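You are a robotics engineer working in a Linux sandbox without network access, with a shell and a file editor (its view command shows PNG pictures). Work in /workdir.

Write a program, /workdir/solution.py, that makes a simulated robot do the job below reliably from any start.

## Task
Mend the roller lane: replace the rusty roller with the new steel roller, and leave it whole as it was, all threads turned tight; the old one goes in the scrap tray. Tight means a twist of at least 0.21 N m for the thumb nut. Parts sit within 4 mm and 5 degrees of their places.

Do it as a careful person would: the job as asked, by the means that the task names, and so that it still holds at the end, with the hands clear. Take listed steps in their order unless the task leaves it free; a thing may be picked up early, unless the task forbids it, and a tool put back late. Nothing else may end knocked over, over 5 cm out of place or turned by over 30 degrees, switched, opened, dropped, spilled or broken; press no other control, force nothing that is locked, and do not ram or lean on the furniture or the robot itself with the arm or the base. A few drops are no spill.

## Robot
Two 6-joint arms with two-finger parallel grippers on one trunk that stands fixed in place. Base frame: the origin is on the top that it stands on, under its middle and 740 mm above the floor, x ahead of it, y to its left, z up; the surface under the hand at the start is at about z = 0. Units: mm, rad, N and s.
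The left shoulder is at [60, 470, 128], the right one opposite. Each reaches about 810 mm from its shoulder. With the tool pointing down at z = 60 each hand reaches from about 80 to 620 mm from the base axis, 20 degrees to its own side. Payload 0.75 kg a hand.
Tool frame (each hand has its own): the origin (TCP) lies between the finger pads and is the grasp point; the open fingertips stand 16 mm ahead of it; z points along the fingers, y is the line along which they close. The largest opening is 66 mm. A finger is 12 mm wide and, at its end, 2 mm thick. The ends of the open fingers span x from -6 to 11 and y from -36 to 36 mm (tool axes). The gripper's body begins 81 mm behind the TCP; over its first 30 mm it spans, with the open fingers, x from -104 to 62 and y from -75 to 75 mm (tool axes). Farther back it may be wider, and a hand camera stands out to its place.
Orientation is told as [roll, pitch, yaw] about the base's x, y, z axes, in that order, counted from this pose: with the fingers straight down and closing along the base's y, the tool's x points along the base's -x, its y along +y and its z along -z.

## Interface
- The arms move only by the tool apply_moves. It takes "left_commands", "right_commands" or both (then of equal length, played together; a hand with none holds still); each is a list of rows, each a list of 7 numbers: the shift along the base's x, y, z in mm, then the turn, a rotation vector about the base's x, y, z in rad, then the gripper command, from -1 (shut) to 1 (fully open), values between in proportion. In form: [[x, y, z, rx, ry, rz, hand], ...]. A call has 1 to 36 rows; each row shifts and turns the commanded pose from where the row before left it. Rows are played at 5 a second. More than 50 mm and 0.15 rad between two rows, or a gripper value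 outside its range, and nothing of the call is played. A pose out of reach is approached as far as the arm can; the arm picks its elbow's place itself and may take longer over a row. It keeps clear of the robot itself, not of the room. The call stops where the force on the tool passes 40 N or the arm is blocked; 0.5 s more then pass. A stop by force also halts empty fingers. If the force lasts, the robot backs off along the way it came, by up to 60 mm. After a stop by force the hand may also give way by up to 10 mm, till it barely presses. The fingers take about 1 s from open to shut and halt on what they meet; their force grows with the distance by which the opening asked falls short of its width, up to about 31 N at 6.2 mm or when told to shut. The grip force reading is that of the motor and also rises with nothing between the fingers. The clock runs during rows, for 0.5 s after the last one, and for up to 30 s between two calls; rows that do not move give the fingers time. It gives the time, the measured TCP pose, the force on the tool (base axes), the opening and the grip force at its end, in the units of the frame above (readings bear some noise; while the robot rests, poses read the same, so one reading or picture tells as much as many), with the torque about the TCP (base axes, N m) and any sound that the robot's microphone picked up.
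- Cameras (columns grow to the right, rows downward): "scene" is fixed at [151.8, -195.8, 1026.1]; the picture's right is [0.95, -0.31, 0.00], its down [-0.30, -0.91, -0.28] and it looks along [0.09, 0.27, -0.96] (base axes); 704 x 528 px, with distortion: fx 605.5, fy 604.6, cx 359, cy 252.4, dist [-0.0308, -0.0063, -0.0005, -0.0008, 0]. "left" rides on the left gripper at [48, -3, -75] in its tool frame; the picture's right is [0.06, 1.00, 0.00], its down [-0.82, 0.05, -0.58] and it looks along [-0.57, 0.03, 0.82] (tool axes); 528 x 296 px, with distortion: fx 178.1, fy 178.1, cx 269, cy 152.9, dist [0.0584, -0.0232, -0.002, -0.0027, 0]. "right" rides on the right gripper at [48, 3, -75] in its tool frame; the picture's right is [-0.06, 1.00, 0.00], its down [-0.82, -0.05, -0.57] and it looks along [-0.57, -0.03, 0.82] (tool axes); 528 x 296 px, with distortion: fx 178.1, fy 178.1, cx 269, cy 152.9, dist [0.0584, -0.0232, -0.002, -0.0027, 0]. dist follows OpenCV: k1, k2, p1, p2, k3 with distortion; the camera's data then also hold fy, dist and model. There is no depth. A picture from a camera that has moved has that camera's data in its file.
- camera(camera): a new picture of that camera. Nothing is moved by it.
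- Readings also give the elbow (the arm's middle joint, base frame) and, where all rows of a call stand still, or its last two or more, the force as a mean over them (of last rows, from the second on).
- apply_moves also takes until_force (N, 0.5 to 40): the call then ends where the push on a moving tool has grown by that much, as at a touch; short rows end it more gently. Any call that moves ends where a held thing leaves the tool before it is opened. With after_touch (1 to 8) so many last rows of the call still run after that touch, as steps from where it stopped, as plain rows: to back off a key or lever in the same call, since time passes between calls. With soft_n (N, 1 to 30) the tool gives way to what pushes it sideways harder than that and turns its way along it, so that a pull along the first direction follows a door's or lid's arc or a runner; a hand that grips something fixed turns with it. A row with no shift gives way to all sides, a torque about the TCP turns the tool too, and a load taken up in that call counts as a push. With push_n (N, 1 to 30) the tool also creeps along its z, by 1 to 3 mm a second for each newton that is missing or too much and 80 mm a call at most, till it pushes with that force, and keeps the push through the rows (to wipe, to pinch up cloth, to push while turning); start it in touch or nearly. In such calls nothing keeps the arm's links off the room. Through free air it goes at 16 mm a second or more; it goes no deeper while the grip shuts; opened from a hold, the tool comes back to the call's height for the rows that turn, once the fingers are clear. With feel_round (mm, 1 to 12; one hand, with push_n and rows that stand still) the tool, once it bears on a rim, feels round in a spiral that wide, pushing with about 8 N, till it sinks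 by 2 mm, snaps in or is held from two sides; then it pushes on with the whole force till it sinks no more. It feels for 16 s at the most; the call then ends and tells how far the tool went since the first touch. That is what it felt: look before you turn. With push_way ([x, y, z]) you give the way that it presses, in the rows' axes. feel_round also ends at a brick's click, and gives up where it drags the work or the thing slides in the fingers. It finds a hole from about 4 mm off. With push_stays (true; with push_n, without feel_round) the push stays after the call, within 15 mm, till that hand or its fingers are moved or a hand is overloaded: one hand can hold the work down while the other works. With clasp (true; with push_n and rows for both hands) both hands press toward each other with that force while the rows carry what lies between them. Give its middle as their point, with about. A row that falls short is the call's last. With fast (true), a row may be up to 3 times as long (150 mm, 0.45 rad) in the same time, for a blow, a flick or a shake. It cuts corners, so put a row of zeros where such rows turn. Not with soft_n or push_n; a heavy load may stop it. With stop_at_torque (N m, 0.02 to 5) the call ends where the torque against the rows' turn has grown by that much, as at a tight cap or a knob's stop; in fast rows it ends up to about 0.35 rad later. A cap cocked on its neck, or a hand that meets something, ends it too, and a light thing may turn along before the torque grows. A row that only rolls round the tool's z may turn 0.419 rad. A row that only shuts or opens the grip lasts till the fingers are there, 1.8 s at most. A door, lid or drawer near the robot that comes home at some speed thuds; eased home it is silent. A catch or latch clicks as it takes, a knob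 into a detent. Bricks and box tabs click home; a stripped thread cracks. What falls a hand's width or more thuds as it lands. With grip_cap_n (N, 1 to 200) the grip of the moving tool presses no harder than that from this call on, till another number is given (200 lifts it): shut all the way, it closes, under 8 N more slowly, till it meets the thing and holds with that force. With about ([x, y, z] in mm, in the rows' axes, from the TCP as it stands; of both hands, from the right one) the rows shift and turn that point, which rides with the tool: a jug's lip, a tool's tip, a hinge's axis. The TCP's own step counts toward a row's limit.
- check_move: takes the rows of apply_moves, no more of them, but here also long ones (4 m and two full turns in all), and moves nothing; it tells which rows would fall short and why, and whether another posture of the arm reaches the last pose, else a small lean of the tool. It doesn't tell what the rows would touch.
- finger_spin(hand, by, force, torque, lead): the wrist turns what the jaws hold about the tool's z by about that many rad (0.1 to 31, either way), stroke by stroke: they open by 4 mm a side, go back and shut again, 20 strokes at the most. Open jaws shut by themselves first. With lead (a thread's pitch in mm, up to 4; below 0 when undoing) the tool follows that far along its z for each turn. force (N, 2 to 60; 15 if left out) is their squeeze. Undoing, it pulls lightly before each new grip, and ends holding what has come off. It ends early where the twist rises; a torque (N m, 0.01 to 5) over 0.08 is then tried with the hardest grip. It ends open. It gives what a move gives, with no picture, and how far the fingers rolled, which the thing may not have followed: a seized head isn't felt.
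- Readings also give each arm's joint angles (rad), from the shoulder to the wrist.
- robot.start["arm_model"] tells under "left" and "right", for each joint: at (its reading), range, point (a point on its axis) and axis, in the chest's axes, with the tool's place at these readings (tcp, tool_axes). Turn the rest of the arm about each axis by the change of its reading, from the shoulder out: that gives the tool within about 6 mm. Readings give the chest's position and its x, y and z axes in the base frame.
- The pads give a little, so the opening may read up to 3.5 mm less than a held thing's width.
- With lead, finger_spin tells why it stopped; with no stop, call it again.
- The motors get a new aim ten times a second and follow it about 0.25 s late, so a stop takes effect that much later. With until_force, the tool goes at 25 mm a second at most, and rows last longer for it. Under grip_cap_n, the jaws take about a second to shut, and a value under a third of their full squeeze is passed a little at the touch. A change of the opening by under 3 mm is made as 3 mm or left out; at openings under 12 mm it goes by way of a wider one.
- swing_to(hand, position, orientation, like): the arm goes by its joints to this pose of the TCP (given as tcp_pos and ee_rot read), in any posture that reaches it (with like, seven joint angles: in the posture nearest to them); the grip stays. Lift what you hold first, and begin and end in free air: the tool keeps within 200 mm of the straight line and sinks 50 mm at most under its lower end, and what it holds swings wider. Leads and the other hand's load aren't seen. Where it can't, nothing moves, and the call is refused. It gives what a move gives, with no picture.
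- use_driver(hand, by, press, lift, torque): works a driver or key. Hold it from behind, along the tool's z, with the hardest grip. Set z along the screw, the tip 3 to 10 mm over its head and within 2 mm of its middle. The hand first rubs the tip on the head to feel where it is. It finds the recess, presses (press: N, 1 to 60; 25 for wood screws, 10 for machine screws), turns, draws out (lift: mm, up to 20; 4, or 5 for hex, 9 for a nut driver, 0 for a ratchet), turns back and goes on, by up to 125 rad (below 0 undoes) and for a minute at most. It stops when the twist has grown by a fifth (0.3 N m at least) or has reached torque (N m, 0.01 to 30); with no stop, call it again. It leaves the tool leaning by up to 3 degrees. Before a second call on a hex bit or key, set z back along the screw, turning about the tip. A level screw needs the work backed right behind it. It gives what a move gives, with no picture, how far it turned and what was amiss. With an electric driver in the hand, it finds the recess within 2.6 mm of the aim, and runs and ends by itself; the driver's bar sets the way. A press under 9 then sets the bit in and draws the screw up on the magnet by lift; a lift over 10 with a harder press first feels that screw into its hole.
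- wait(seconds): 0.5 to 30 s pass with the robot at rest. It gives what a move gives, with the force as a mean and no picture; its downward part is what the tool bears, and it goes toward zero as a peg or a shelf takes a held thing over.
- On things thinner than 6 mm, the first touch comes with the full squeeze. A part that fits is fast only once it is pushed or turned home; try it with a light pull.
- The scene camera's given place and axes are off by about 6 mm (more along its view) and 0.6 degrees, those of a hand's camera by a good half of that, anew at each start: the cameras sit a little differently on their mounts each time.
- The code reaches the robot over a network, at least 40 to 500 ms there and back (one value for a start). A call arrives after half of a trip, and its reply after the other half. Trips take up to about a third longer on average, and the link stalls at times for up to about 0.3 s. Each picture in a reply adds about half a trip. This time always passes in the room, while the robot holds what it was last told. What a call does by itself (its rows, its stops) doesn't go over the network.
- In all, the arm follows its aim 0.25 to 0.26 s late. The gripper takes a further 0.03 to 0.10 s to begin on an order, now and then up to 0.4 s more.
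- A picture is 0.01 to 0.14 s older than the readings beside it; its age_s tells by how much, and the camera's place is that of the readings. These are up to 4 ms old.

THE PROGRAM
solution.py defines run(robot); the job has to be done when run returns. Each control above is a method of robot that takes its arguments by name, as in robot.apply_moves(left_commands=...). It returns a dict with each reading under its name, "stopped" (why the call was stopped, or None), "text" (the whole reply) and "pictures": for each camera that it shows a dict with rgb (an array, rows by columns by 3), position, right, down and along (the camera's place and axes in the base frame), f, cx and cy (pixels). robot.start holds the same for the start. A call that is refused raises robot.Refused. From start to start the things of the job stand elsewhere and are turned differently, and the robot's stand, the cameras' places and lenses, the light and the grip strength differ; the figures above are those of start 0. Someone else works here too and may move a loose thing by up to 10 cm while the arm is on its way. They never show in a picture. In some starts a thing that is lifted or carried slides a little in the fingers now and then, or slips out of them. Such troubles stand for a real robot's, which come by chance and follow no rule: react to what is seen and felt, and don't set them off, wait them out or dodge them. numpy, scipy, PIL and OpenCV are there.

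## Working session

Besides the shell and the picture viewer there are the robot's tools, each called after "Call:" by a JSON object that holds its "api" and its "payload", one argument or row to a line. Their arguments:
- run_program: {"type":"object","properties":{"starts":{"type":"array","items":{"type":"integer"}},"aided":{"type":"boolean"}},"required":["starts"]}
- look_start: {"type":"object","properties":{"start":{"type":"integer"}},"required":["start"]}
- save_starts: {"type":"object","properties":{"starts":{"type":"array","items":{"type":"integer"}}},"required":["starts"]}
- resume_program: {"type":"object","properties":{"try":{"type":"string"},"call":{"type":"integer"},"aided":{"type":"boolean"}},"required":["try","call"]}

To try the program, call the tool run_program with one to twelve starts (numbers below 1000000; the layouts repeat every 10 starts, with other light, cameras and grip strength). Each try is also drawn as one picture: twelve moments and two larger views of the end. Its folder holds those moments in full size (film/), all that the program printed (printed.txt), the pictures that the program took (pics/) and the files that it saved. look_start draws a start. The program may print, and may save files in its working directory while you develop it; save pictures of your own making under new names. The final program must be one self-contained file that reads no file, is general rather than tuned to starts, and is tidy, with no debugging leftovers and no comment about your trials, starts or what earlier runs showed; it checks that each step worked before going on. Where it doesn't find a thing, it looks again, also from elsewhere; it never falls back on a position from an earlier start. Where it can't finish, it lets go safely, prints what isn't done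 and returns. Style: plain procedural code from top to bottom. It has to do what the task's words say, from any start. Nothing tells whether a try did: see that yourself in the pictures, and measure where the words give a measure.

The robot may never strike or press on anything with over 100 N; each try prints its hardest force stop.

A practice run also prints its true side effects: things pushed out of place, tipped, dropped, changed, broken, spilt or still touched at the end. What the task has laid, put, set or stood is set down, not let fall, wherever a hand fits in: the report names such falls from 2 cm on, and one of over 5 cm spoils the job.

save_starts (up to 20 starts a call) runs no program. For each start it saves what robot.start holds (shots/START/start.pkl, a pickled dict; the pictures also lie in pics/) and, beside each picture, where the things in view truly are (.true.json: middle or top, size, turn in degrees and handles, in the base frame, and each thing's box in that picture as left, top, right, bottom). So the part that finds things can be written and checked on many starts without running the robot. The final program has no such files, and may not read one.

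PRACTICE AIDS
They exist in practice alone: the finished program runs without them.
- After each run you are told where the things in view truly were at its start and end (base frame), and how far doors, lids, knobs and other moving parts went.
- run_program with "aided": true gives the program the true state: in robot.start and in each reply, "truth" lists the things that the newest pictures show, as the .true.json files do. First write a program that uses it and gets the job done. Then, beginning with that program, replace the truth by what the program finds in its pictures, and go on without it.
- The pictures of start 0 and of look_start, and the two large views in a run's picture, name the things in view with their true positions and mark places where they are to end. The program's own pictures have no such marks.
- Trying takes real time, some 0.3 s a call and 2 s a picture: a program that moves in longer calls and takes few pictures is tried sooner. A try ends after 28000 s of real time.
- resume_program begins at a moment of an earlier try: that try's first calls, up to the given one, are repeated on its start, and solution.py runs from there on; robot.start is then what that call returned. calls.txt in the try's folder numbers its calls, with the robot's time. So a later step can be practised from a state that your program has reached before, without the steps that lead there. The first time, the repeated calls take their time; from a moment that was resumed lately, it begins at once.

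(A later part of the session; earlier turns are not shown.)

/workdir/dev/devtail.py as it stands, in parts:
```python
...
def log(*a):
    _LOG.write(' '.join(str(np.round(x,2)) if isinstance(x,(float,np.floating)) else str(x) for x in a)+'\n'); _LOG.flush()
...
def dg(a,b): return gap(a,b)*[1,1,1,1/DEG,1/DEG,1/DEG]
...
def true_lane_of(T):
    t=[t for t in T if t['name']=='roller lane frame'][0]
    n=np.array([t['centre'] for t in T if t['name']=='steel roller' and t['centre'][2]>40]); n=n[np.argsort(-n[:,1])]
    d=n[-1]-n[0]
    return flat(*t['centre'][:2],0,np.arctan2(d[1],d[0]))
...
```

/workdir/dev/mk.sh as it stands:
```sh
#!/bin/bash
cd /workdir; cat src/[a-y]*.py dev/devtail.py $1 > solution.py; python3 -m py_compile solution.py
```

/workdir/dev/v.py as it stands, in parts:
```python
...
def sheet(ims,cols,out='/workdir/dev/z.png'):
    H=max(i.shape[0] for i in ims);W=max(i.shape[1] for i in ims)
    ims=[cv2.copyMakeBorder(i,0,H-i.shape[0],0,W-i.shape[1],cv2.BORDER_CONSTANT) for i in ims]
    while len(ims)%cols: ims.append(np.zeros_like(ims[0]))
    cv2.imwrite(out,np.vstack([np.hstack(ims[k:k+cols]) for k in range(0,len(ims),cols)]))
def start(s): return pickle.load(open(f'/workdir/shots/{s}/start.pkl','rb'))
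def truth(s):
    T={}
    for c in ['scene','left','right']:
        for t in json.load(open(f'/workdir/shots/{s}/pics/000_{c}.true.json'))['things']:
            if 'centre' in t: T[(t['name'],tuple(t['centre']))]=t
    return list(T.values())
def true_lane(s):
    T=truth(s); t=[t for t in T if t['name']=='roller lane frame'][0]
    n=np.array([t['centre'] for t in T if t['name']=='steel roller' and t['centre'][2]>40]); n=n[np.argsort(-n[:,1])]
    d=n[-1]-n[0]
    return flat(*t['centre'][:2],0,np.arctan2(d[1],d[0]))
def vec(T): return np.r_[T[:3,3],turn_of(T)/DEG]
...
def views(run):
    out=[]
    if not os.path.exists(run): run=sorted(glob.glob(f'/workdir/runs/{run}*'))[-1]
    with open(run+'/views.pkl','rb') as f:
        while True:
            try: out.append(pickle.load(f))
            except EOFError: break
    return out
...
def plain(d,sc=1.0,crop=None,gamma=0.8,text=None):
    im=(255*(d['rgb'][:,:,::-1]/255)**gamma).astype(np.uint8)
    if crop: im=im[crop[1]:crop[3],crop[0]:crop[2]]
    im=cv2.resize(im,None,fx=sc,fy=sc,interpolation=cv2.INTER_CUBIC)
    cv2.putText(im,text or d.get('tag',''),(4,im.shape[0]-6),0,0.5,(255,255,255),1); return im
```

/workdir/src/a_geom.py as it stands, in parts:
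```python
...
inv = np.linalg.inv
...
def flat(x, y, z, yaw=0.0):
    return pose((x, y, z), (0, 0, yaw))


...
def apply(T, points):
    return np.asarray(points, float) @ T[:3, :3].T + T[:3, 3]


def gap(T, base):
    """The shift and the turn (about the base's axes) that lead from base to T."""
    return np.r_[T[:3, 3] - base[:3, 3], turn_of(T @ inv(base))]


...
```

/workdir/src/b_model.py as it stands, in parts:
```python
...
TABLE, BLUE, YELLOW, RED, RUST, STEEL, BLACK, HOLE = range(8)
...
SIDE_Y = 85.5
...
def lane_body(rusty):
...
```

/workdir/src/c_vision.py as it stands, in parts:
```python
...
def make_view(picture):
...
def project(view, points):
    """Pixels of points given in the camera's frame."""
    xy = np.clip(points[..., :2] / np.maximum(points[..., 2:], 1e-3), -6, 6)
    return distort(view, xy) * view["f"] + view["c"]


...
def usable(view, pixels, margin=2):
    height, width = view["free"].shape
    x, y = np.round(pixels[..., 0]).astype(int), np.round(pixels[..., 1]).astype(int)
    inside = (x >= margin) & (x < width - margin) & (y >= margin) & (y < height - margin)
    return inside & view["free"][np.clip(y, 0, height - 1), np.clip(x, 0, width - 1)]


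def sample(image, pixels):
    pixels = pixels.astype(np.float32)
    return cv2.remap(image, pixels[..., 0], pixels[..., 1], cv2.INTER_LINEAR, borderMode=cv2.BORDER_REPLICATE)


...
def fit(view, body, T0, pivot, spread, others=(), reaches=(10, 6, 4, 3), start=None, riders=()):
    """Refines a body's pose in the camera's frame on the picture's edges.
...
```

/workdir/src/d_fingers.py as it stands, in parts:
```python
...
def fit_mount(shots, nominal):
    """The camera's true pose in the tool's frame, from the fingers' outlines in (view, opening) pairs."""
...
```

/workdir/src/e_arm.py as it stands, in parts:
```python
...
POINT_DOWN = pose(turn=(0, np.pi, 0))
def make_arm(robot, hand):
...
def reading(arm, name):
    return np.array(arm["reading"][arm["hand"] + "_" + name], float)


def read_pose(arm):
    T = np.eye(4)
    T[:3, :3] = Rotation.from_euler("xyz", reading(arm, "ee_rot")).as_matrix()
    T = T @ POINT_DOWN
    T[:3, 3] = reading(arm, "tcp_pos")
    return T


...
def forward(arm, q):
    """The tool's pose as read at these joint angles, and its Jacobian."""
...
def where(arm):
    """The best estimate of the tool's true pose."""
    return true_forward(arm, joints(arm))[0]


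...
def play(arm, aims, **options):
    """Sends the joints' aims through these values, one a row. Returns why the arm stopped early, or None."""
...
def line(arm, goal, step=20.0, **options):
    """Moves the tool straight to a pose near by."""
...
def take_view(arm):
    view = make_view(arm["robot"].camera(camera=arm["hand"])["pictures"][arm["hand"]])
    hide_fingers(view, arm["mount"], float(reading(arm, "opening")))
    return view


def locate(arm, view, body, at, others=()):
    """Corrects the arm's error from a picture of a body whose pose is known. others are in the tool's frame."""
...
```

View /workdir/dev/z.png

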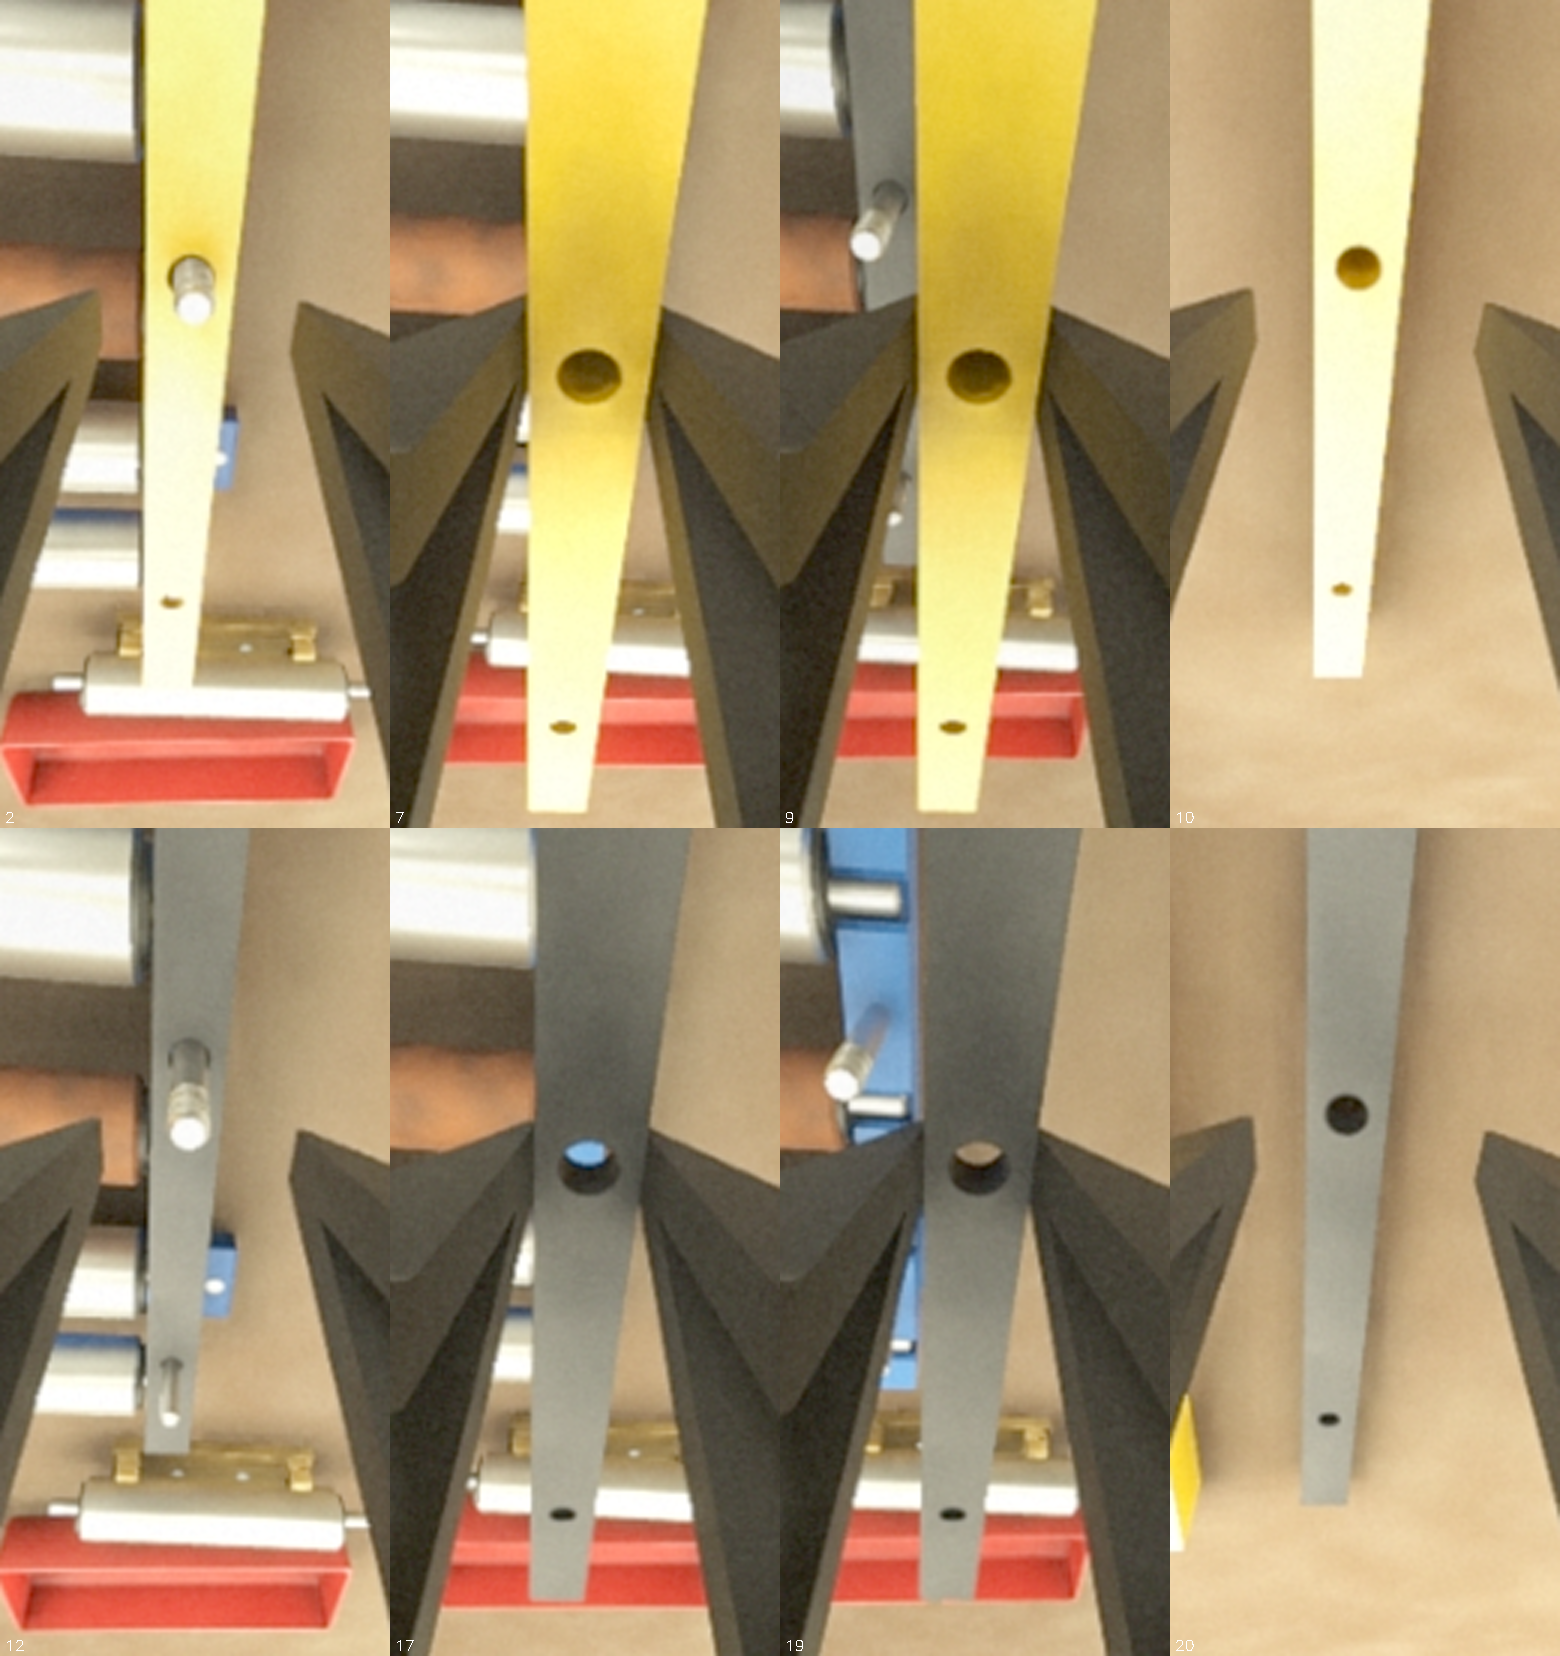

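```bash
cd /workdir; cat > dev/z.py <<'E'
exec(open('dev/v.py').read())
np.set_printoptions(precision=1,linewidth=230)
for c,s in enumerate((7,2)):
    out,arm=pickle.load(open(f'runs/009_start{s}/log.pkl','rb'))
    A=np.array([o[1] for o in out]);Q=[];E=[]
    for o in out:
        T,J=forward(arm,o[2]); g=gap(o[3],T); E.append(g*[1,1,1,1e3,1e3,1e3])
        Wt=np.array([1/0.03]*3+[1/0.0003]*3)
        dq=np.linalg.lstsq(np.vstack([J*Wt[:,None],np.eye(6)/0.0003]),np.r_[g*Wt,np.zeros(6)],rcond=None)[0]
        Q.append(o[2]+dq)
    Q=np.array(Q);E=np.array(E); print('read-forward',E[:78].mean(0),E[78:].mean(0),E[:78].std(0))
    L=(A-Q)*1000; dQ=np.diff(Q,axis=0,prepend=Q[:1])*1000
    for h in (0,78):
        if c==0 and h==0:
            for j in range(6): print(j,' '.join('%4.1f'%x for x in L[h:h+36,j]))
        r=slice(h+36,h+66); d=slice(h+66,h+78)
        for nm,sg in (('pos',1),('neg',-1)):
            print(s,h,nm,'ramp',(L[h+8:h+15] if sg>0 else L[h+24:h+35]).mean(0),(L[h+8:h+15] if sg>0 else L[h+24:h+35]).std(0),'rand',np.array([L[r,j][dQ[r,j]*sg>1].mean() for j in range(6)]),np.array([L[r,j][dQ[r,j]*sg>1].std() for j in range(6)]))
        print('dither',L[d].mean(0),L[d].std(0))
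E
python3 dev/z.py
```

```text
read-forward [-0.1 -0.1 -0.   0.1  0.2 -0.1] [ 0.  -0.2  0.1  0.2  0.  -0.1] [0.2 0.2 0.3 0.9 1.  1. ]
0 18.8 16.7 17.6 16.3 17.8 19.8 20.0 17.4 14.7 16.3 16.4 12.8 13.3 14.9 15.4 13.6 11.1  9.1  7.3  8.1  7.1  6.9  4.6  8.3  7.0  6.6  8.8  7.7  6.3  6.2  4.7  6.6  4.2  2.8  4.8  5.1
1 -12.2 -9.9 -7.5 -5.2 -3.0 -1.2 -1.6  0.3 -0.9  0.5  0.9  2.0  4.3  4.2  1.3 -2.7 -5.8 -8.0 -9.8 -10.6 -11.2 -12.9 -14.7 -16.3 -13.4 -14.2 -15.4 -10.6 -13.6 -14.4 -13.8 -14.3 -16.6 -16.1 -13.2 -11.9
2 15.1  7.1  8.6  9.4  6.2  6.6  7.2  7.4  8.2  8.2  9.1  9.7  6.5  6.9  8.5  6.1  4.7  2.5  0.5 -0.7 -2.7 -3.5  0.3  0.1 -1.9 -2.3 -2.8 -3.9 -4.5 -1.6 -1.8 -4.0 -2.6 -3.0 -3.6 -2.4
3 -18.8 -16.6 -17.9 -15.8 -16.3 -21.2 -18.8 -16.2 -14.3 -18.4 -17.6 -16.1 -13.5 -17.0 -14.9 -17.4 -19.2 -21.9 -23.2 -21.9 -21.0 -18.9 -16.1 -19.4 -15.6 -17.8 -19.7 -20.3 -19.7 -21.5 -20.5 -21.6 -21.1 -17.6 -19.7 -19.5
4 -20.1 -11.9 -13.9 -11.9 -7.0 -9.7 -12.4 -11.1 -10.3 -10.1 -12.4 -12.5 -8.6 -7.0 -9.6 -15.3 -13.2 -10.2 -14.3 -14.4 -13.8 -14.5 -17.1 -17.7 -15.8 -15.3 -18.1 -12.7 -13.8 -18.4 -13.2 -13.2 -17.1 -16.4 -12.4 -12.1
5  9.8 13.3 14.9 17.3 18.8 19.8 18.8 16.9 13.1 14.4 15.4 10.6 10.9 12.7 11.8  9.4  9.7  9.9  7.8 10.0  8.8  8.4  5.8 11.8 10.7 13.1 15.2 14.1 13.7 14.6 14.6 15.0 11.6  9.5 13.5 14.1
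7 0 pos ramp [ 14.8   1.8   8.2 -16.  -10.1  12.7] [1.3 1.8 1.1 1.7 1.8 1.6] rand [ 15.4  -2.1   6.1 -16.7  -9.6  19.6] [4.7 6.4 3.4 2.7 4.  3.7]
7 0 neg ramp [  6.  -14.1  -2.9 -19.6 -15.1  13.2] [1.6 1.5 0.9 1.8 2.1 1.8] rand [  5.   -9.4  -7.2 -20.2 -14.5  12.2] [2.5 4.5 2.8 2.3 2.3 3.5]
dither [ 10.   -5.4   2.6 -18.4 -13.7  15. ] [3.1 2.5 3.8 1.4 2.2 2.6]
7 78 pos ramp [  9.8   9.5 -10.9  -4.8   6.9   9.4] [0.5 1.4 2.1 0.6 2.3 1.3] rand [ 8.4  0.1 -8.8 -6.5  7.4 10.4] [ 1.5 11.9  2.6  2.4  4.   4.3]
7 78 neg ramp [ -1.7 -15.8 -16.9 -10.8   2.8   5.1] [1.1 2.  1.5 1.2 2.1 1.8] rand [ -2.2  -6.6 -22.1  -8.7   3.2   5.7] [1.5 6.3 4.6 2.1 3.6 3.5]
dither [  2.8  -4.1 -16.5  -7.4   6.6   5. ] [3.2 4.1 2.7 1.1 2.3 2.2]
read-forward [ 0.   0.2 -0.1  0.2  0.1  0. ] [-0.   0.1  0.  -0.2  0.1  0.3] [0.2 0.2 0.2 0.9 1.  1. ]
2 0 pos ramp [ 16.9  -2.5  15.3 -16.7 -18.7  14.7] [1.9 1.3 0.9 1.7 1.  2.4] rand [ 15.8  -5.   14.4 -16.3 -18.9  18.9] [4.1 2.5 3.8 2.6 2.  3.8]
2 0 neg ramp [  8.  -19.2   3.8 -20.7 -23.3  14.1] [1.7 1.4 1.4 1.6 1.7 1.6] rand [  7.4 -13.8   0.8 -20.5 -23.8  10. ] [3.  5.6 2.1 2.3 2.5 3.1]
dither [ 11.9  -9.6   8.1 -19.2 -23.1  15.7] [2.2 2.1 5.1 1.6 2.1 1.5]
2 78 pos ramp [11.1  6.8 -5.1 -9.6  4.6 11.7] [0.8 1.3 2.3 0.9 2.7 1. ] rand [  9.3  11.3  -9.2 -11.3   4.3  11.5] [3.3 0.9 4.6 2.6 4.  4.5]
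2 78 neg ramp [  0.6 -15.9 -14.9 -14.8   1.5   9.8] [1.5 1.8 1.4 1.9 3.3 1.6] rand [ -0.6 -14.2 -17.1 -14.7   2.6   6.1] [1.7 2.2 7.8 2.6 2.5 4.3]
dither [  6.2  -4.2 -12.3 -12.6   3.3   9.2] [2.7 4.4 2.2 1.2 2.3 1.4]
```

```bash
cd /workdir; cat > dev/z.py <<'E'
exec(open('dev/v.py').read())
np.set_printoptions(precision=1,linewidth=230)
for c,s in enumerate((7,2)):
    out,arm=pickle.load(open(f'runs/009_start{s}/log.pkl','rb'))
    G=np.array([gap(forward(arm,o[1])[0],o[3])*[1,1,1,1e3,1e3,1e3] for o in out])
    F=np.array([o[4] for o in out])
    for h in (0,78):
        if c==0:
            for j in range(6): print(j,' '.join('%5.1f'%x for x in G[h:h+36,j]))
            for j in range(3): print('F',' '.join('%5.1f'%x for x in F[h:h+36,j]))
        for nm,r in (('up',slice(h+8,h+15)),('down',slice(h+24,h+35)),('rand',slice(h+36,h+66)),('dith',slice(h+66,h+78))): print(s,h,nm,G[r].mean(0),G[r].std(0))
E
python3 dev/z.py; sed -n 1,8p runs/009_start7/calls.txt | cut -c1-300
```

```text
0  -1.3  -0.8  -0.7  -1.0  -1.3  -0.7  -0.6  -0.7  -0.9  -0.6  -0.5  -0.2  -0.4  -0.7  -1.0   0.8   1.2   1.6   3.1   3.1   3.4   3.5   3.1   2.9   3.0   3.2   3.6   3.4   3.6   3.9   3.1   3.5   4.0   3.8   3.3   3.0
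1  -1.6  -1.6  -1.6  -1.4  -1.7  -1.6  -2.2  -1.9  -1.3  -0.9  -1.2  -0.5  -1.2  -0.7  -1.2  -1.0   0.0   1.1   1.2   0.6   0.5   0.0   0.4   0.0  -0.5   0.1  -0.4   0.2   0.4   0.7   1.3   0.8   1.2   1.0   1.1   1.1
2  -0.8   0.9  -0.3  -1.2  -1.0  -1.7  -1.7  -2.4  -2.2  -2.7  -3.1  -3.5  -3.3  -3.4  -3.0  -1.3   0.0   1.4   2.4   3.0   3.9   4.6   4.1   4.6   4.4   4.8   5.3   4.3   5.4   4.8   4.7   5.5   5.9   5.9   5.3   4.5
3   9.0   8.2   9.5  10.6  11.9  17.6  13.2  12.6  11.1  15.8  14.5  14.0  13.5  17.3  14.2  10.3   9.7  12.1   8.9   7.3   5.7   3.2  -1.4   1.2  -0.6   1.0  -0.2   5.8   2.6   3.4   4.6   5.4   2.4  -1.0   3.4   4.2
4 -24.0 -20.9 -19.7 -13.5 -11.2 -12.7 -13.9 -10.8  -8.8  -9.4 -10.4  -8.3  -4.3  -4.9  -7.1 -19.4 -21.6 -24.5 -31.8 -33.0 -34.2 -36.5 -35.9 -38.9 -35.1 -37.1 -41.4 -33.1 -37.5 -40.6 -34.7 -36.8 -41.2 -39.6 -34.5 -31.4
5 -11.2  -5.9  -5.6  -1.4  -2.1  -2.8  -4.6  -2.4  -4.1  -5.9  -3.6  -4.4  -4.1  -4.9  -5.8  -7.2  -5.4  -3.6  -3.9  -2.1  -2.4  -0.6  -0.9  -0.1   1.7   3.5   3.2   3.1   3.8   5.5   7.3   5.1   4.8   4.4   6.2   6.2
F   6.4   7.8   1.7   4.1   4.7   0.7  -0.9   3.3   0.7   2.2   0.5   0.9   2.4   0.3   0.2  -2.3   0.4   5.4  -1.3   2.9  -0.8  -0.8  -1.4  -1.2   1.3  -1.4  -1.3   3.4   1.5  -1.3   1.2  -0.6  -0.1   0.9   1.3   0.5
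F  -1.3  -2.2   0.0  -1.4  -0.6   1.0   2.1  -0.6   1.5  -1.5   1.3   1.0  -0.4   0.7   0.8   2.8  -0.6  -2.2  -0.9  -2.4  -1.0  -1.0   0.0  -1.4  -2.1  -0.4  -0.7  -2.1  -1.8  -0.5  -2.3  -0.2  -0.8  -1.1  -2.0  -1.8
F   2.3   3.1   0.2   2.7   2.8   1.1   1.0   2.9   2.5   2.7   2.3   2.9   3.0   1.6   0.9   0.3   0.6   1.2  -3.1  -2.1  -2.9  -3.5  -4.9  -5.0  -2.8  -4.2  -3.7  -1.6  -3.9  -5.6  -2.9  -4.3  -5.1  -4.3  -3.2  -2.7
7 0 up [-0.6 -1.  -3.  14.3 -7.6 -4.7] [0.2 0.3 0.4 1.8 2.1 0.8]
7 0 down [  3.5   0.5   5.1   2.4 -37.4   4.4] [0.3 0.6 0.5 2.3 2.8 1.5]
7 0 rand [  1.7  -0.2   1.    9.4 -22.1   3.1] [1.7 1.6 2.5 5.2 7.9 5.3]
7 0 dith [  1.9  -0.2   0.9   8.5 -22.8   2.2] [1.  1.  1.  2.7 3.  3.2]
0   4.6   3.7   3.5   3.8   2.9   3.2   3.7   2.8   2.4   2.3   2.3   3.2   2.8   1.8   2.2   2.6   3.7   3.8   4.3   4.2   4.6   3.4   3.8   2.2   3.2   2.1   2.8   1.9   3.3   3.4   3.6   3.7   3.3   3.9   3.0   2.8
1   4.0   2.3   2.0   0.8   0.3  -0.7  -1.2  -2.5  -3.0  -2.3  -2.4  -2.2  -2.5  -3.2  -3.2  -1.2   0.5   1.0   1.7   2.9   3.4   3.5   3.7   3.6   4.3   4.4   3.7   3.9   4.3   4.4   4.6   4.1   3.9   4.9   3.5   3.0
2   4.4   2.9   2.3   2.6   1.6   0.9   1.4   0.1  -1.1  -1.3  -1.2  -0.2  -0.5  -1.9  -1.3   0.8   2.2   3.5   4.9   6.2   7.3   8.4   8.6   9.7  10.4  10.4  10.7  10.3  11.5  12.7  13.5  13.2  12.6  13.7  11.7  10.9
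3   6.7   3.8   7.9   7.4   9.0   5.8   8.9   4.6   2.5   3.6   2.4   4.9   4.5   0.9   2.6   6.2  10.7   8.9   8.7  12.4  15.4  12.0  15.6  14.7  17.9  15.7  18.9  15.3  19.7  21.4  22.4  24.1  19.9  21.3  21.0  19.2
4  -5.7  -3.5  -0.2  -2.5   2.2  -1.0  -4.2   2.8   6.3   9.8  10.4   2.9   4.8  10.0   5.4   0.2  -7.9  -9.5 -15.9 -17.9 -21.1 -16.9 -22.1 -16.0 -22.3 -18.8 -21.9 -16.7 -23.6 -25.1 -27.8 -29.3 -28.4 -32.0 -23.6 -21.0
5  11.5  10.0   9.3   0.8  -0.9  -2.4  -2.1  -1.6  -1.1  -0.9  -0.4  -1.1  -2.7  -2.2  -5.9  -4.4  -2.9   0.9   1.7   1.1   0.5   0.3   3.8   5.4   1.9   3.6   3.1   2.8   2.3   3.8   3.4   3.0   4.5   6.1   6.7   4.7
F  -9.6 -10.5  -7.1  -9.0  -5.3  -6.8  -7.3   3.5  -0.3   0.9   1.4  -5.0  -2.3   0.6  -2.1   1.2  -6.0  -1.6  -4.3  -3.4  -3.1   4.5  -2.7   7.3  -1.3   6.4  -1.8   8.2  -0.6   1.1   1.0   0.5   3.3   1.2   4.1   5.6
F  -3.5  -2.2  -3.0  -2.7  -2.7  -1.7  -1.7   2.2   0.4   1.5   1.8  -0.9   0.2   1.7  -0.5   0.4  -1.8  -0.1  -1.9  -2.1  -2.2   0.7  -2.2   2.4  -1.9   1.1  -1.2   2.4  -0.5  -0.8  -0.6  -0.9   0.6   0.2   1.5   1.2
F  -3.2  -2.4   0.3  -0.8   0.0   0.4  -1.1   2.7   1.8   2.3   2.9   0.1   1.8   5.0   1.1   1.8  -0.8   0.2  -1.7  -1.7  -3.3  -1.8  -3.7  -2.7  -5.0  -2.4  -4.1  -2.1  -4.9  -4.3  -4.1  -4.2  -4.5  -3.4  -2.6  -1.9
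7 78 up [ 2.4 -2.7 -1.1  3.   7.1 -2. ] [0.4 0.4 0.5 1.3 2.8 1.7]
7 78 down [  3.1   4.2  11.9  19.8 -24.5   3.7] [0.6 0.4 1.2 2.6 4.4 1.4]
7 78 rand [ 2.9  0.9  5.1 10.7 -8.6  1.8] [2.1 2.3 3.7 4.3 9.5 7.7]
7 78 dith [  3.1   1.3   6.6  11.3 -10.9   0.1] [1.1 1.1 1.8 1.6 3.8 3.5]
2 0 up [ -1.1  -1.3  -3.9  13.1 -12.7  -4.6] [0.4 0.4 0.4 1.1 2.4 1.2]
2 0 down [  3.    0.3   4.6   1.1 -43.8   3.6] [0.3 0.5 0.4 1.8 2.2 2.1]
2 0 rand [  1.3  -0.6   0.4   6.4 -28.5   0.7] [1.5 1.4 2.5 5.4 7.9 6. ]
2 0 dith [  1.9  -0.7   0.5   6.1 -30.2   1.5] [1.  1.  1.3 2.6 3.6 1.7]
2 78 up [ 1.2 -2.7 -1.6  7.4  9.1 -2.4] [0.3 0.3 0.4 0.9 2.4 1.2]
2 78 down [  2.9   3.8  11.3  23.8 -22.8   5.6] [0.6 0.6 0.8 2.3 3.9 0.9]
2 78 rand [ 2.5  1.1  4.9 15.9 -6.7  0.9] [2.  2.2 3.7 3.6 9.1 7.1]
2 78 dith [ 2.7  0.7  5.4 16.1 -8.2 -0.3] [0.9 1.  2.  1.7 3.8 2.5]
1 3.9 s apply_moves
2 4.9 s apply_moves
3 5.9 s apply_moves
4 6.9 s apply_moves
5 7.9 s apply_moves
6 8.9 s apply_moves
7 9.9 s apply_moves
8 10.8 s apply_moves
```

```bash
cd /workdir; cat > dev/x5.py <<'E'
def run(robot):
    arm=make_arm(robot,'left'); W=true_lane_of(robot.start['truth']); B=lane_body(3)
    arm['mount'],sh=fit_mount([(make_view(robot.start['pictures']['left']),66.)],arm['mount'])
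    G=W@flat(0,SIDE_Y,135,0)@POINT_DOWN
    line(arm,W@flat(0,SIDE_Y,220,0)@POINT_DOWN,30); locate(arm,take_view(arm),B,W)
    line(arm,G,30); locate(arm,take_view(arm),B,W)
    base=arm['aim'].copy(); r0=read_pose(arm); T0=inv(where(arm)@arm['mount'])@W; piv=inv(arm['mount'])
    for k in range(26):
        if k<8: play(arm,[base])
        elif k<14: play(arm,[base+1e-4*k])
        else: play(arm,[base+2e-3*(k-13)])
        v=take_view(arm); T=T0 if k==0 else r['T']
        r=fit(v,B,T,piv,[5,5,5,.05,.05,.05],reaches=(6,4,3,3))
        vis=W@inv(r['T'])@inv(arm['mount'])
        if k==0: v0=vis; r0=read_pose(arm)
        log(k,'read',dg(read_pose(arm),r0),'vis',dg(vis,v0),'diff',dg(vis,v0)-dg(read_pose(arm),r0),reading(arm,'force'))
E
dev/mk.sh dev/x5.py
```

```text
(no output)
```

Call:
{"api": "run_program", "payload": {
  "starts": [7],
  "aided": true
}}

```text
start 7: the program ran to its end; ended at 47 s after 56 calls; force stops 0; side effects: lane nut1 is still touched; picture: runs/010_start7/film.png
truly, at the start (base frame, mm): roller lane frame middle [234.0, 192.0, 51.0], turned -89.0 degrees; steel roller middle [232.0, 330.0, 45.0], turned -89.0 degrees; steel roller middle [233.0, 275.0, 45.0], turned -89.0 degrees; steel roller middle [234.0, 220.0, 45.0], turned -89.0 degrees; steel roller middle [355.0, -76.0, 30.0], turned -90.0 degrees; steel roller middle [236.0, 110.0, 45.0], turned -89.0 degrees; steel roller middle [237.0, 55.0, 45.0], turned -89.0 degrees; keeper bar middle [149.0, 191.0, 56.0], turned -89.0 degrees; guide rail middle [149.0, 191.0, 75.0], turned -89.0 degrees; keeper bar middle [320.0, 194.0, 56.0], turned -89.0 degrees; guide rail middle [320.0, 194.0, 75.0], turned -89.0 degrees; thumb nut middle [149.0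, 191.0, 96.0], turned -89.0 degrees; thumb nut middle [320.0, 194.0, 96.0], turned -89.0 degrees; rusty roller middle [235.0, 165.0, 45.0], turned -89.0 degrees; scrap tray top [342.0, -186.0, 4.0], turned -85.0 degrees; roller lane leaflet middle [665.0, 225.0, 133.0], turned -87.0 degrees
truly, at the end (base frame, mm): roller lane frame middle [234.0, 192.0, 51.0], turned -89.0 degrees; steel roller middle [232.0, 330.0, 45.0], turned -89.0 degrees; steel roller middle [233.0, 275.0, 45.0], turned -89.0 degrees; steel roller middle [234.0, 220.0, 45.0], turned -89.0 degrees; steel roller middle [355.0, -76.0, 30.0], turned -90.0 degrees; steel roller middle [236.0, 110.0, 45.0], turned -89.0 degrees; steel roller middle [237.0, 55.0, 45.0], turned -89.0 degrees; keeper bar middle [149.0, 191.0, 56.0], turned -89.0 degrees; guide rail middle [149.0, 191.0, 75.0], turned -89.0 degrees; keeper bar middle [320.0, 194.0, 56.0], turned -89.0 degrees; guide rail middle [320.0, 194.0, 75.0], turned -89.0 degrees; thumb nut middle [149.0, 191.0, 96.0], turned -89.0 degrees; thumb nut middle [320.0, 194.0, 96.0], turned -89.0 degrees; rusty roller middle [235.0, 165.0, 45.0], turned -89.0 degrees; scrap tray top [342.0, -186.0, 4.0], turned -85.0 degrees; roller lane leaflet middle [665.0, 225.0, 133.0], turned -87.0 degrees
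```

```bash
cd /workdir; cat runs/010_start7/log.txt
```

```text
0 read [0. 0. 0. 0. 0. 0.] vis [ 0.  0.  0. -0. -0.  0.] diff [ 0.  0.  0. -0. -0. -0.] [-1.4  1.2  0.9]
1 read [ 0.    0.1  -0.1  -0.    0.    0.11] vis [ 0.    0.04 -0.07  0.06  0.    0.02] diff [ 0.   -0.06  0.03  0.06  0.   -0.1 ] [-2.3  1.9  1.8]
2 read [ 0.    0.2  -0.3  -0.01  0.11  0.11] vis [-0.01  0.21 -0.18  0.05  0.01  0.05] diff [-0.01  0.01  0.12  0.06 -0.1  -0.06] [-1.4  0.6  1.4]
3 read [ 0.    0.3  -0.4  -0.01  0.11  0.11] vis [ 0.03  0.3  -0.43  0.04  0.07  0.06] diff [ 0.03  0.   -0.03  0.05 -0.05 -0.04] [-1.6  1.1  0.2]
4 read [ 0.1   0.4  -0.5  -0.01  0.11  0.11] vis [ 0.03  0.38 -0.51  0.08  0.08  0.08] diff [-0.07 -0.02 -0.01  0.09 -0.04 -0.03] [-2.7  0.7  0.2]
5 read [ 0.1   0.1  -0.7   0.1   0.12  0.16] vis [ 0.03  0.36 -0.65  0.13  0.08  0.08] diff [-0.07  0.26  0.05  0.02 -0.04 -0.09] [-1.5  1.2  1.7]
6 read [ 0.1   0.2  -0.8   0.1   0.12  0.22] vis [ 0.02  0.49 -0.64  0.12  0.08  0.09] diff [-0.08  0.29  0.16  0.01 -0.05 -0.13] [-1.6  0.9  0.4]
7 read [ 0.1   0.3  -0.9   0.09  0.24  0.21] vis [ 0.05  0.52 -0.75  0.16  0.1   0.1 ] diff [-0.05  0.22  0.15  0.06 -0.14 -0.11] [-1.8  0.6  0.9]
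8 read [ 0.1   0.3  -1.    0.09  0.24  0.21] vis [ 0.1   0.63 -0.94  0.15  0.15  0.17] diff [ 0.    0.33  0.06  0.06 -0.09 -0.05] [-2.   1.4  0.1]
9 read [ 0.1   0.4  -1.1   0.09  0.24  0.33] vis [ 0.06  0.55 -0.96  0.25  0.13  0.18] diff [-0.04  0.15  0.14  0.15 -0.11 -0.15] [-1.8  1.1  1.4]
10 read [ 0.3   0.3  -1.2   0.1   0.12  0.34] vis [ 0.19  0.43 -1.17  0.21  0.04  0.27] diff [-0.11  0.13  0.03  0.1  -0.09 -0.07] [ 1.8 -1.4  3.3]
11 read [ 0.2   0.5  -1.5   0.09  0.24  0.33] vis [ 0.19  0.72 -1.63  0.07  0.16  0.26] diff [-0.01  0.22 -0.13 -0.02 -0.08 -0.07] [ 1.1 -0.5  0.9]
12 read [ 0.2   0.6  -1.6   0.09  0.24  0.39] vis [ 0.2   0.65 -1.72  0.22  0.18  0.28] diff [-0.    0.05 -0.12  0.13 -0.06 -0.11] [-0.8  1.1  1.6]
13 read [ 0.1   0.7  -1.7   0.09  0.24  0.39] vis [ 0.15  0.86 -1.91  0.19  0.23  0.29] diff [ 0.05  0.16 -0.21  0.09 -0.01 -0.09] [-0.7  0.6  0.9]
14 read [ 0.1   0.6  -2.2   0.21  0.25  0.39] vis [ 0.02  0.89 -1.98  0.23  0.22  0.28] diff [-0.08  0.29  0.22  0.03 -0.03 -0.11] [ 0.6 -1.   2.8]
15 read [-1.3   0.7  -2.3   0.06  0.64  0.48] vis [-1.21  0.86 -2.44  0.14  0.55  0.37] diff [ 0.09  0.16 -0.14  0.08 -0.09 -0.11] [ 1.  -0.6  3. ]
16 read [-2.5   1.7  -3.3   0.48  1.08  0.46] vis [-2.43  1.89 -3.35  0.67  0.93  0.4 ] diff [ 0.07  0.19 -0.05  0.19 -0.14 -0.06] [-1.   1.1  1.8]
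17 read [-3.    1.9  -4.3   0.58  1.15  0.57] vis [-3.18  2.8  -5.16  0.63  1.11  0.44] diff [-0.18  0.9  -0.86  0.04 -0.04 -0.13] [ 3.1 -1.3  4.1]
18 read [-4.3   2.1  -5.3   0.56  1.43  0.67] vis [-4.24  2.29 -5.42  0.61  1.37  0.51] diff [ 0.06  0.19 -0.12  0.06 -0.06 -0.15] [0.1 0.  3.3]
19 read [-5.5   2.4  -6.9   0.92  1.81  0.77] vis [-5.31  2.92 -7.23  0.92  1.8   0.63] diff [ 0.19  0.52 -0.33 -0.   -0.01 -0.14] [0.4 0.8 2.9]
20 read [-7.3   2.   -9.    1.28  2.25  0.75] vis [-7.35  2.4  -9.06  1.43  2.12  0.76] diff [-0.05  0.4  -0.06  0.15 -0.13  0.  ] [-0.2  2.2  0.8]
21 read [-8.9   1.4  -9.4   1.26  2.53  0.8 ] vis [-8.83  1.64 -9.15  1.53  2.26  0.86] diff [ 0.07  0.24  0.25  0.28 -0.28  0.07] [-0.6  0.7  2.3]
22 read [ -9.7    2.1  -11.3    1.47   2.67   0.8 ] vis [ -9.8    2.5  -10.95   1.61   2.46   0.84] diff [-0.1   0.4   0.35  0.14 -0.21  0.04] [ 2.3 -0.2  3.2]
23 read [-12.5    1.8  -11.9    1.84   2.99   0.91] vis [-12.36   2.23 -12.11   1.92   2.85   0.83] diff [ 0.14  0.43 -0.21  0.07 -0.14 -0.08] [-1.2  1.6  2.1]
24 read [-13.9   1.8 -13.4   1.8   3.4   1. ] vis [-13.75   2.39 -13.29   1.96   3.18   0.91] diff [ 0.15  0.59  0.11  0.16 -0.22 -0.09] [ 1.5 -0.5  4. ]
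25 read [-15.1    2.3  -15.8    2.17   3.66   1.06] vis [-15.07   2.85 -15.79   2.27   3.51   1.01] diff [ 0.03  0.55  0.01  0.09 -0.16 -0.05] [0.  1.2 1.5]
```

```bash
cd /workdir; cat > dev/z.py <<'E'
exec(open('dev/v.py').read())
ims=[]
for s in range(10):
    T=truth(s)+truth(s+10); L=true_lane(s)
    print(s,vec(L)[[0,1,5]],[(t['centre'],t['size'],t['yaw'],t['tilt']) for t in T if 'leaflet' in t['name']][:1],[(t['centre'][:2],t['yaw']) for t in T if 'tray' in t['name']][:1])
    acc=[]
    for q in (s,s+10):
        v=make_view(start(q)['pictures']['scene'])
        X,Y=np.meshgrid(np.arange(850,-150,-4.),np.arange(950,-650,-4.),indexing='ij')
        P=apply(inv(v['T']),np.stack([X,Y,0*X],-1)); px=project(v,P)
        im=sample(v['rgb'],px)*usable(v,px)[...,None]
        im=np.ascontiguousarray(im[:,:,::-1]).astype(np.uint8)
        for c,r in (((60,470),600),((60,-470),600)): cv2.circle(im,(int((950-c[1])/4),int((850-c[0])/4)),r//4,(0,255,0),1)
        cv2.putText(im,str(q),(4,14),0,0.5,(255,255,255),1); ims.append(im)
sheet(ims,4)
E
python3 dev/z.py
```

```text
0 [199.   149.   -91.46] [] [([351.0, -203.0], -105.0)]
1 [ 297.    263.   -110.87] [] [([412.0, -179.0], -83.0)]
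2 [335.   227.   -95.01] [([608.0, 169.0, 133.0], [420.0, 193.0, 265.0], -87.0, 0)] []
3 [275.   218.   -77.18] [] [([223.0, -178.0], -95.0)]
4 [232.   165.   -66.14] [([541.0, 102.0, 133.0], [420.0, 193.0, 265.0], -90.0, 0)] []
5 [295.   213.   -73.94] [([576.0, 112.0, 133.0], [420.0, 193.0, 265.0], -87.0, 0)] [([146.0, -214.0], -73.0)]
6 [280.   237.   -99.84] [([623.0, 103.0, 133.0], [420.0, 193.0, 265.0], -94.0, 0)] [([423.0, -192.0], -94.0)]
7 [234.   192.   -88.96] [([665.0, 225.0, 133.0], [420.0, 193.0, 265.0], -87.0, 0)] [([342.0, -186.0], -85.0)]
8 [287.   287.   -93.74] [] [([277.0, -169.0], -86.0)]
9 [ 397.    387.   -120.75] [] [([277.0, -182.0], 103.0)]
```

View /workdir/dev/z.png

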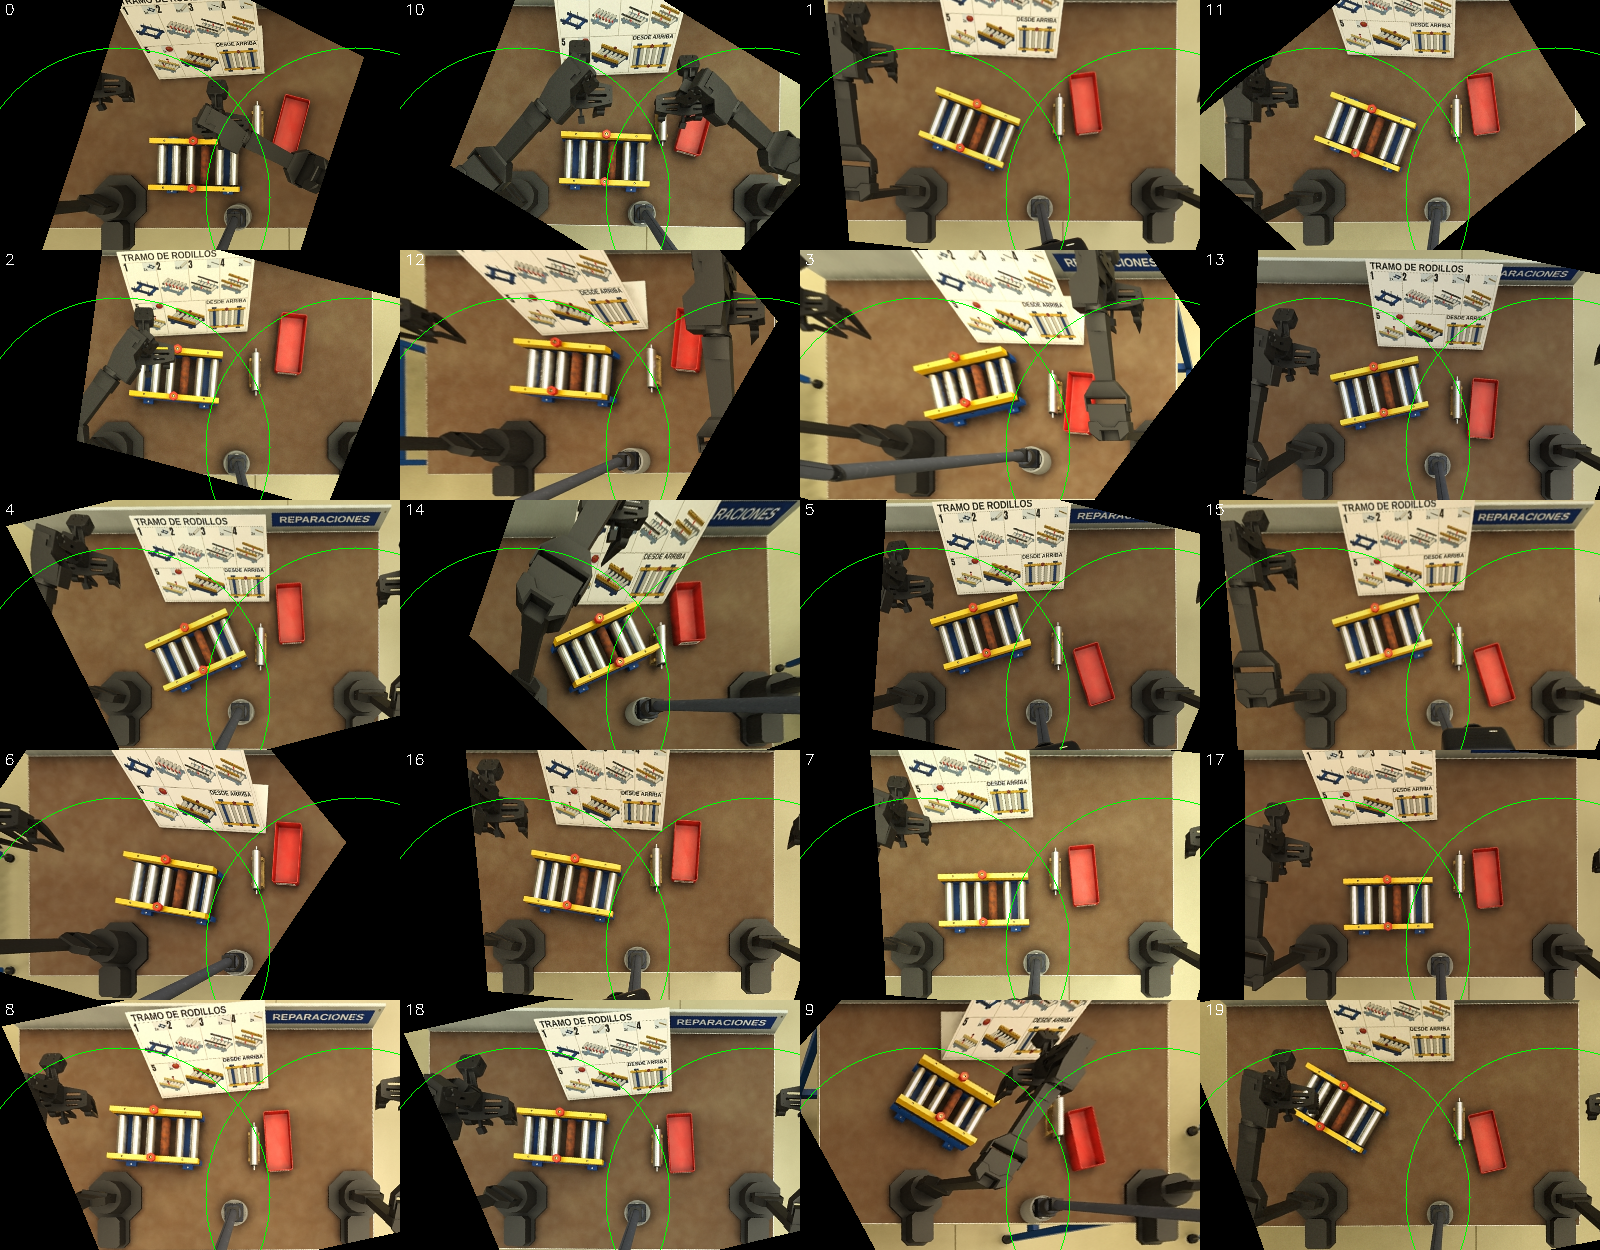

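```bash
cd /workdir; cat > dev/z.py <<'E'
exec(open('dev/v.py').read())
for s in range(20):
    st=start(s); o=[]
    for c in ('scene','left','right'):
        v=make_view(st['pictures'][c]); m=v['maps'][TABLE]>0.5
        md=np.median(v['rgb'][m],0); o.append('%3d %.2f %.2f (%.2f)'%(md[0],md[1]/md[0],md[2]/md[0],m.mean()))
    print(s,' | '.join(o),np.round(st['left_tcp_pos']),np.round(st['right_tcp_pos']),np.round(st['pictures']['scene']['position']))
print(st['arm_model']['left']['range'],st['arm_model']['left']['point'],st['arm_model']['left']['axis'],st['arm_model']['left']['tcp'])
V=views('008')
sheet([plain(V[0],6,crop=(225,50,315,140),gamma=0.7),plain(V[23],6,crop=(438,65,528,155),gamma=0.7),plain(V[22],6,crop=(0,175,90,265),gamma=0.7),
 plain(V[21],3,crop=(180,205,360,296),gamma=0.7),plain(V[24],3,crop=(0,0,180,180),gamma=0.7),plain(V[25],3,crop=(200,0,380,180),gamma=0.7)],3)
E
python3 dev/z.py
```

```text
0 108 0.73 0.44 (0.42) | 133 0.78 0.49 (0.54) |  98 0.74 0.46 (0.45) [391. 307. 255.] [287. -19. 254.] [ 152. -196. 1026.]
1 124 0.75 0.47 (0.40) | 127 0.73 0.45 (0.43) | 133 0.74 0.47 (0.27) [349. 455. 332.] [ 300. -470.  324.] [ -41.   52. 1081.]
2 124 0.76 0.48 (0.57) | 114 0.75 0.47 (0.36) |  96 0.78 0.51 (0.29) [315. 276. 256.] [ 301. -470.  324.] [  78.  101. 1066.]
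3 156 0.76 0.47 (0.32) | 131 0.76 0.48 (0.39) | 124 0.77 0.48 (0.26) [289. 303. 322.] [ 300. -470.  324.] [-268. -766. 1101.]
4 125 0.76 0.47 (0.46) | 136 0.76 0.47 (0.42) | 129 0.74 0.47 (0.28) [376. 363. 291.] [ 300. -469.  324.] [ -13. -157. 1062.]
5 106 0.75 0.48 (0.48) | 106 0.74 0.46 (0.43) |  90 0.86 0.59 (0.03) [319. 371. 256.] [ 300. -470.  324.] [ -57.   38. 1083.]
6 122 0.73 0.48 (0.46) | 128 0.76 0.50 (0.35) | 123 0.73 0.47 (0.29) [268. 322. 362.] [ 300. -470.  324.] [ -68. -436.  950.]
7 145 0.79 0.49 (0.45) | 142 0.77 0.47 (0.50) | 131 0.83 0.53 (0.24) [368. 365. 256.] [ 300. -470.  324.] [ -38.  -29. 1120.]
8 145 0.74 0.46 (0.48) | 125 0.74 0.47 (0.45) | 128 0.77 0.48 (0.25) [303. 429. 257.] [ 300. -470.  324.] [  12. -116. 1094.]
9 116 0.72 0.44 (0.30) | 121 0.74 0.45 (0.53) | 123 0.72 0.43 (0.31) [276. 347. 302.] [ 300. -471.  324.] [-314. 1230. 1325.]
10 118 0.80 0.53 (0.40) | 109 0.77 0.49 (0.40) | 119 0.79 0.50 (0.39) [268. 232. 328.] [284. -43. 254.] [  -2.  205. 1001.]
11 118 0.78 0.51 (0.54) | 121 0.79 0.51 (0.38) | 120 0.76 0.49 (0.28) [354. 456. 256.] [ 300. -470.  324.] [ 117.  -48. 1133.]
12 128 0.73 0.45 (0.35) | 124 0.73 0.44 (0.37) | 135 0.76 0.47 (0.30) [314. 277. 313.] [ 300. -469.  325.] [   7. -580.  854.]
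13 109 0.76 0.52 (0.42) | 109 0.72 0.46 (0.45) |  95 0.69 0.43 (0.36) [277. 404. 290.] [ 300. -470.  324.] [   8.   50. 1081.]
14 108 0.78 0.49 (0.33) | 106 0.75 0.47 (0.41) | 107 0.76 0.48 (0.26) [350. 293. 255.] [ 300. -470.  324.] [-210.  519.  739.]
15 121 0.74 0.45 (0.40) | 122 0.75 0.47 (0.41) | 123 0.77 0.50 (0.29) [337. 463. 325.] [ 300. -470.  324.] [ -97.   86. 1101.]
16 123 0.74 0.46 (0.44) | 126 0.78 0.49 (0.40) | 111 0.77 0.48 (0.27) [351. 348. 298.] [ 300. -470.  324.] [ -56.  -23. 1060.]
17 109 0.71 0.44 (0.43) | 106 0.75 0.48 (0.37) | 121 0.74 0.46 (0.27) [323. 425. 304.] [ 300. -470.  324.] [  77.   11. 1128.]
18 123 0.77 0.52 (0.44) | 128 0.74 0.49 (0.33) | 132 0.77 0.52 (0.25) [257. 332. 368.] [ 301. -470.  324.] [  29. -116. 1098.]
19 110 0.72 0.42 (0.44) | 108 0.73 0.44 (0.45) | 123 0.74 0.45 (0.27) [324. 378. 312.] [ 300. -470.  324.] [  81.  -50. 1160.]
[[-3.05433, 3.05433], [-1.81514, 1.22173], [0.0, 0.0], [0.03491, 3.10669], [-3.05433, 3.05433], [-1.8326, 2.19911], [-3.05433, 3.05433]] [[60.0, 470.0, -48.0], [60.0, 470.0, 0.0], [60.0, 470.0, 0.0], [53.6, 472.2, 305.8], [236.0, 408.7, 357.7], [327.2, 377.0, 383.6], [325.4, 377.6, 278.9]] [[0.0, 0.0, -1.0], [0.3287, 0.9444, 0.0], [0.0, 0.0, 0.0], [0.3287, 0.9444, 0.0], [-0.9121, 0.3175, -0.2594], [0.3289, 0.9444, -0.0005], [0.0176, -0.0056, 0.9998]] [323.8, 378.1, 183.9]
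```

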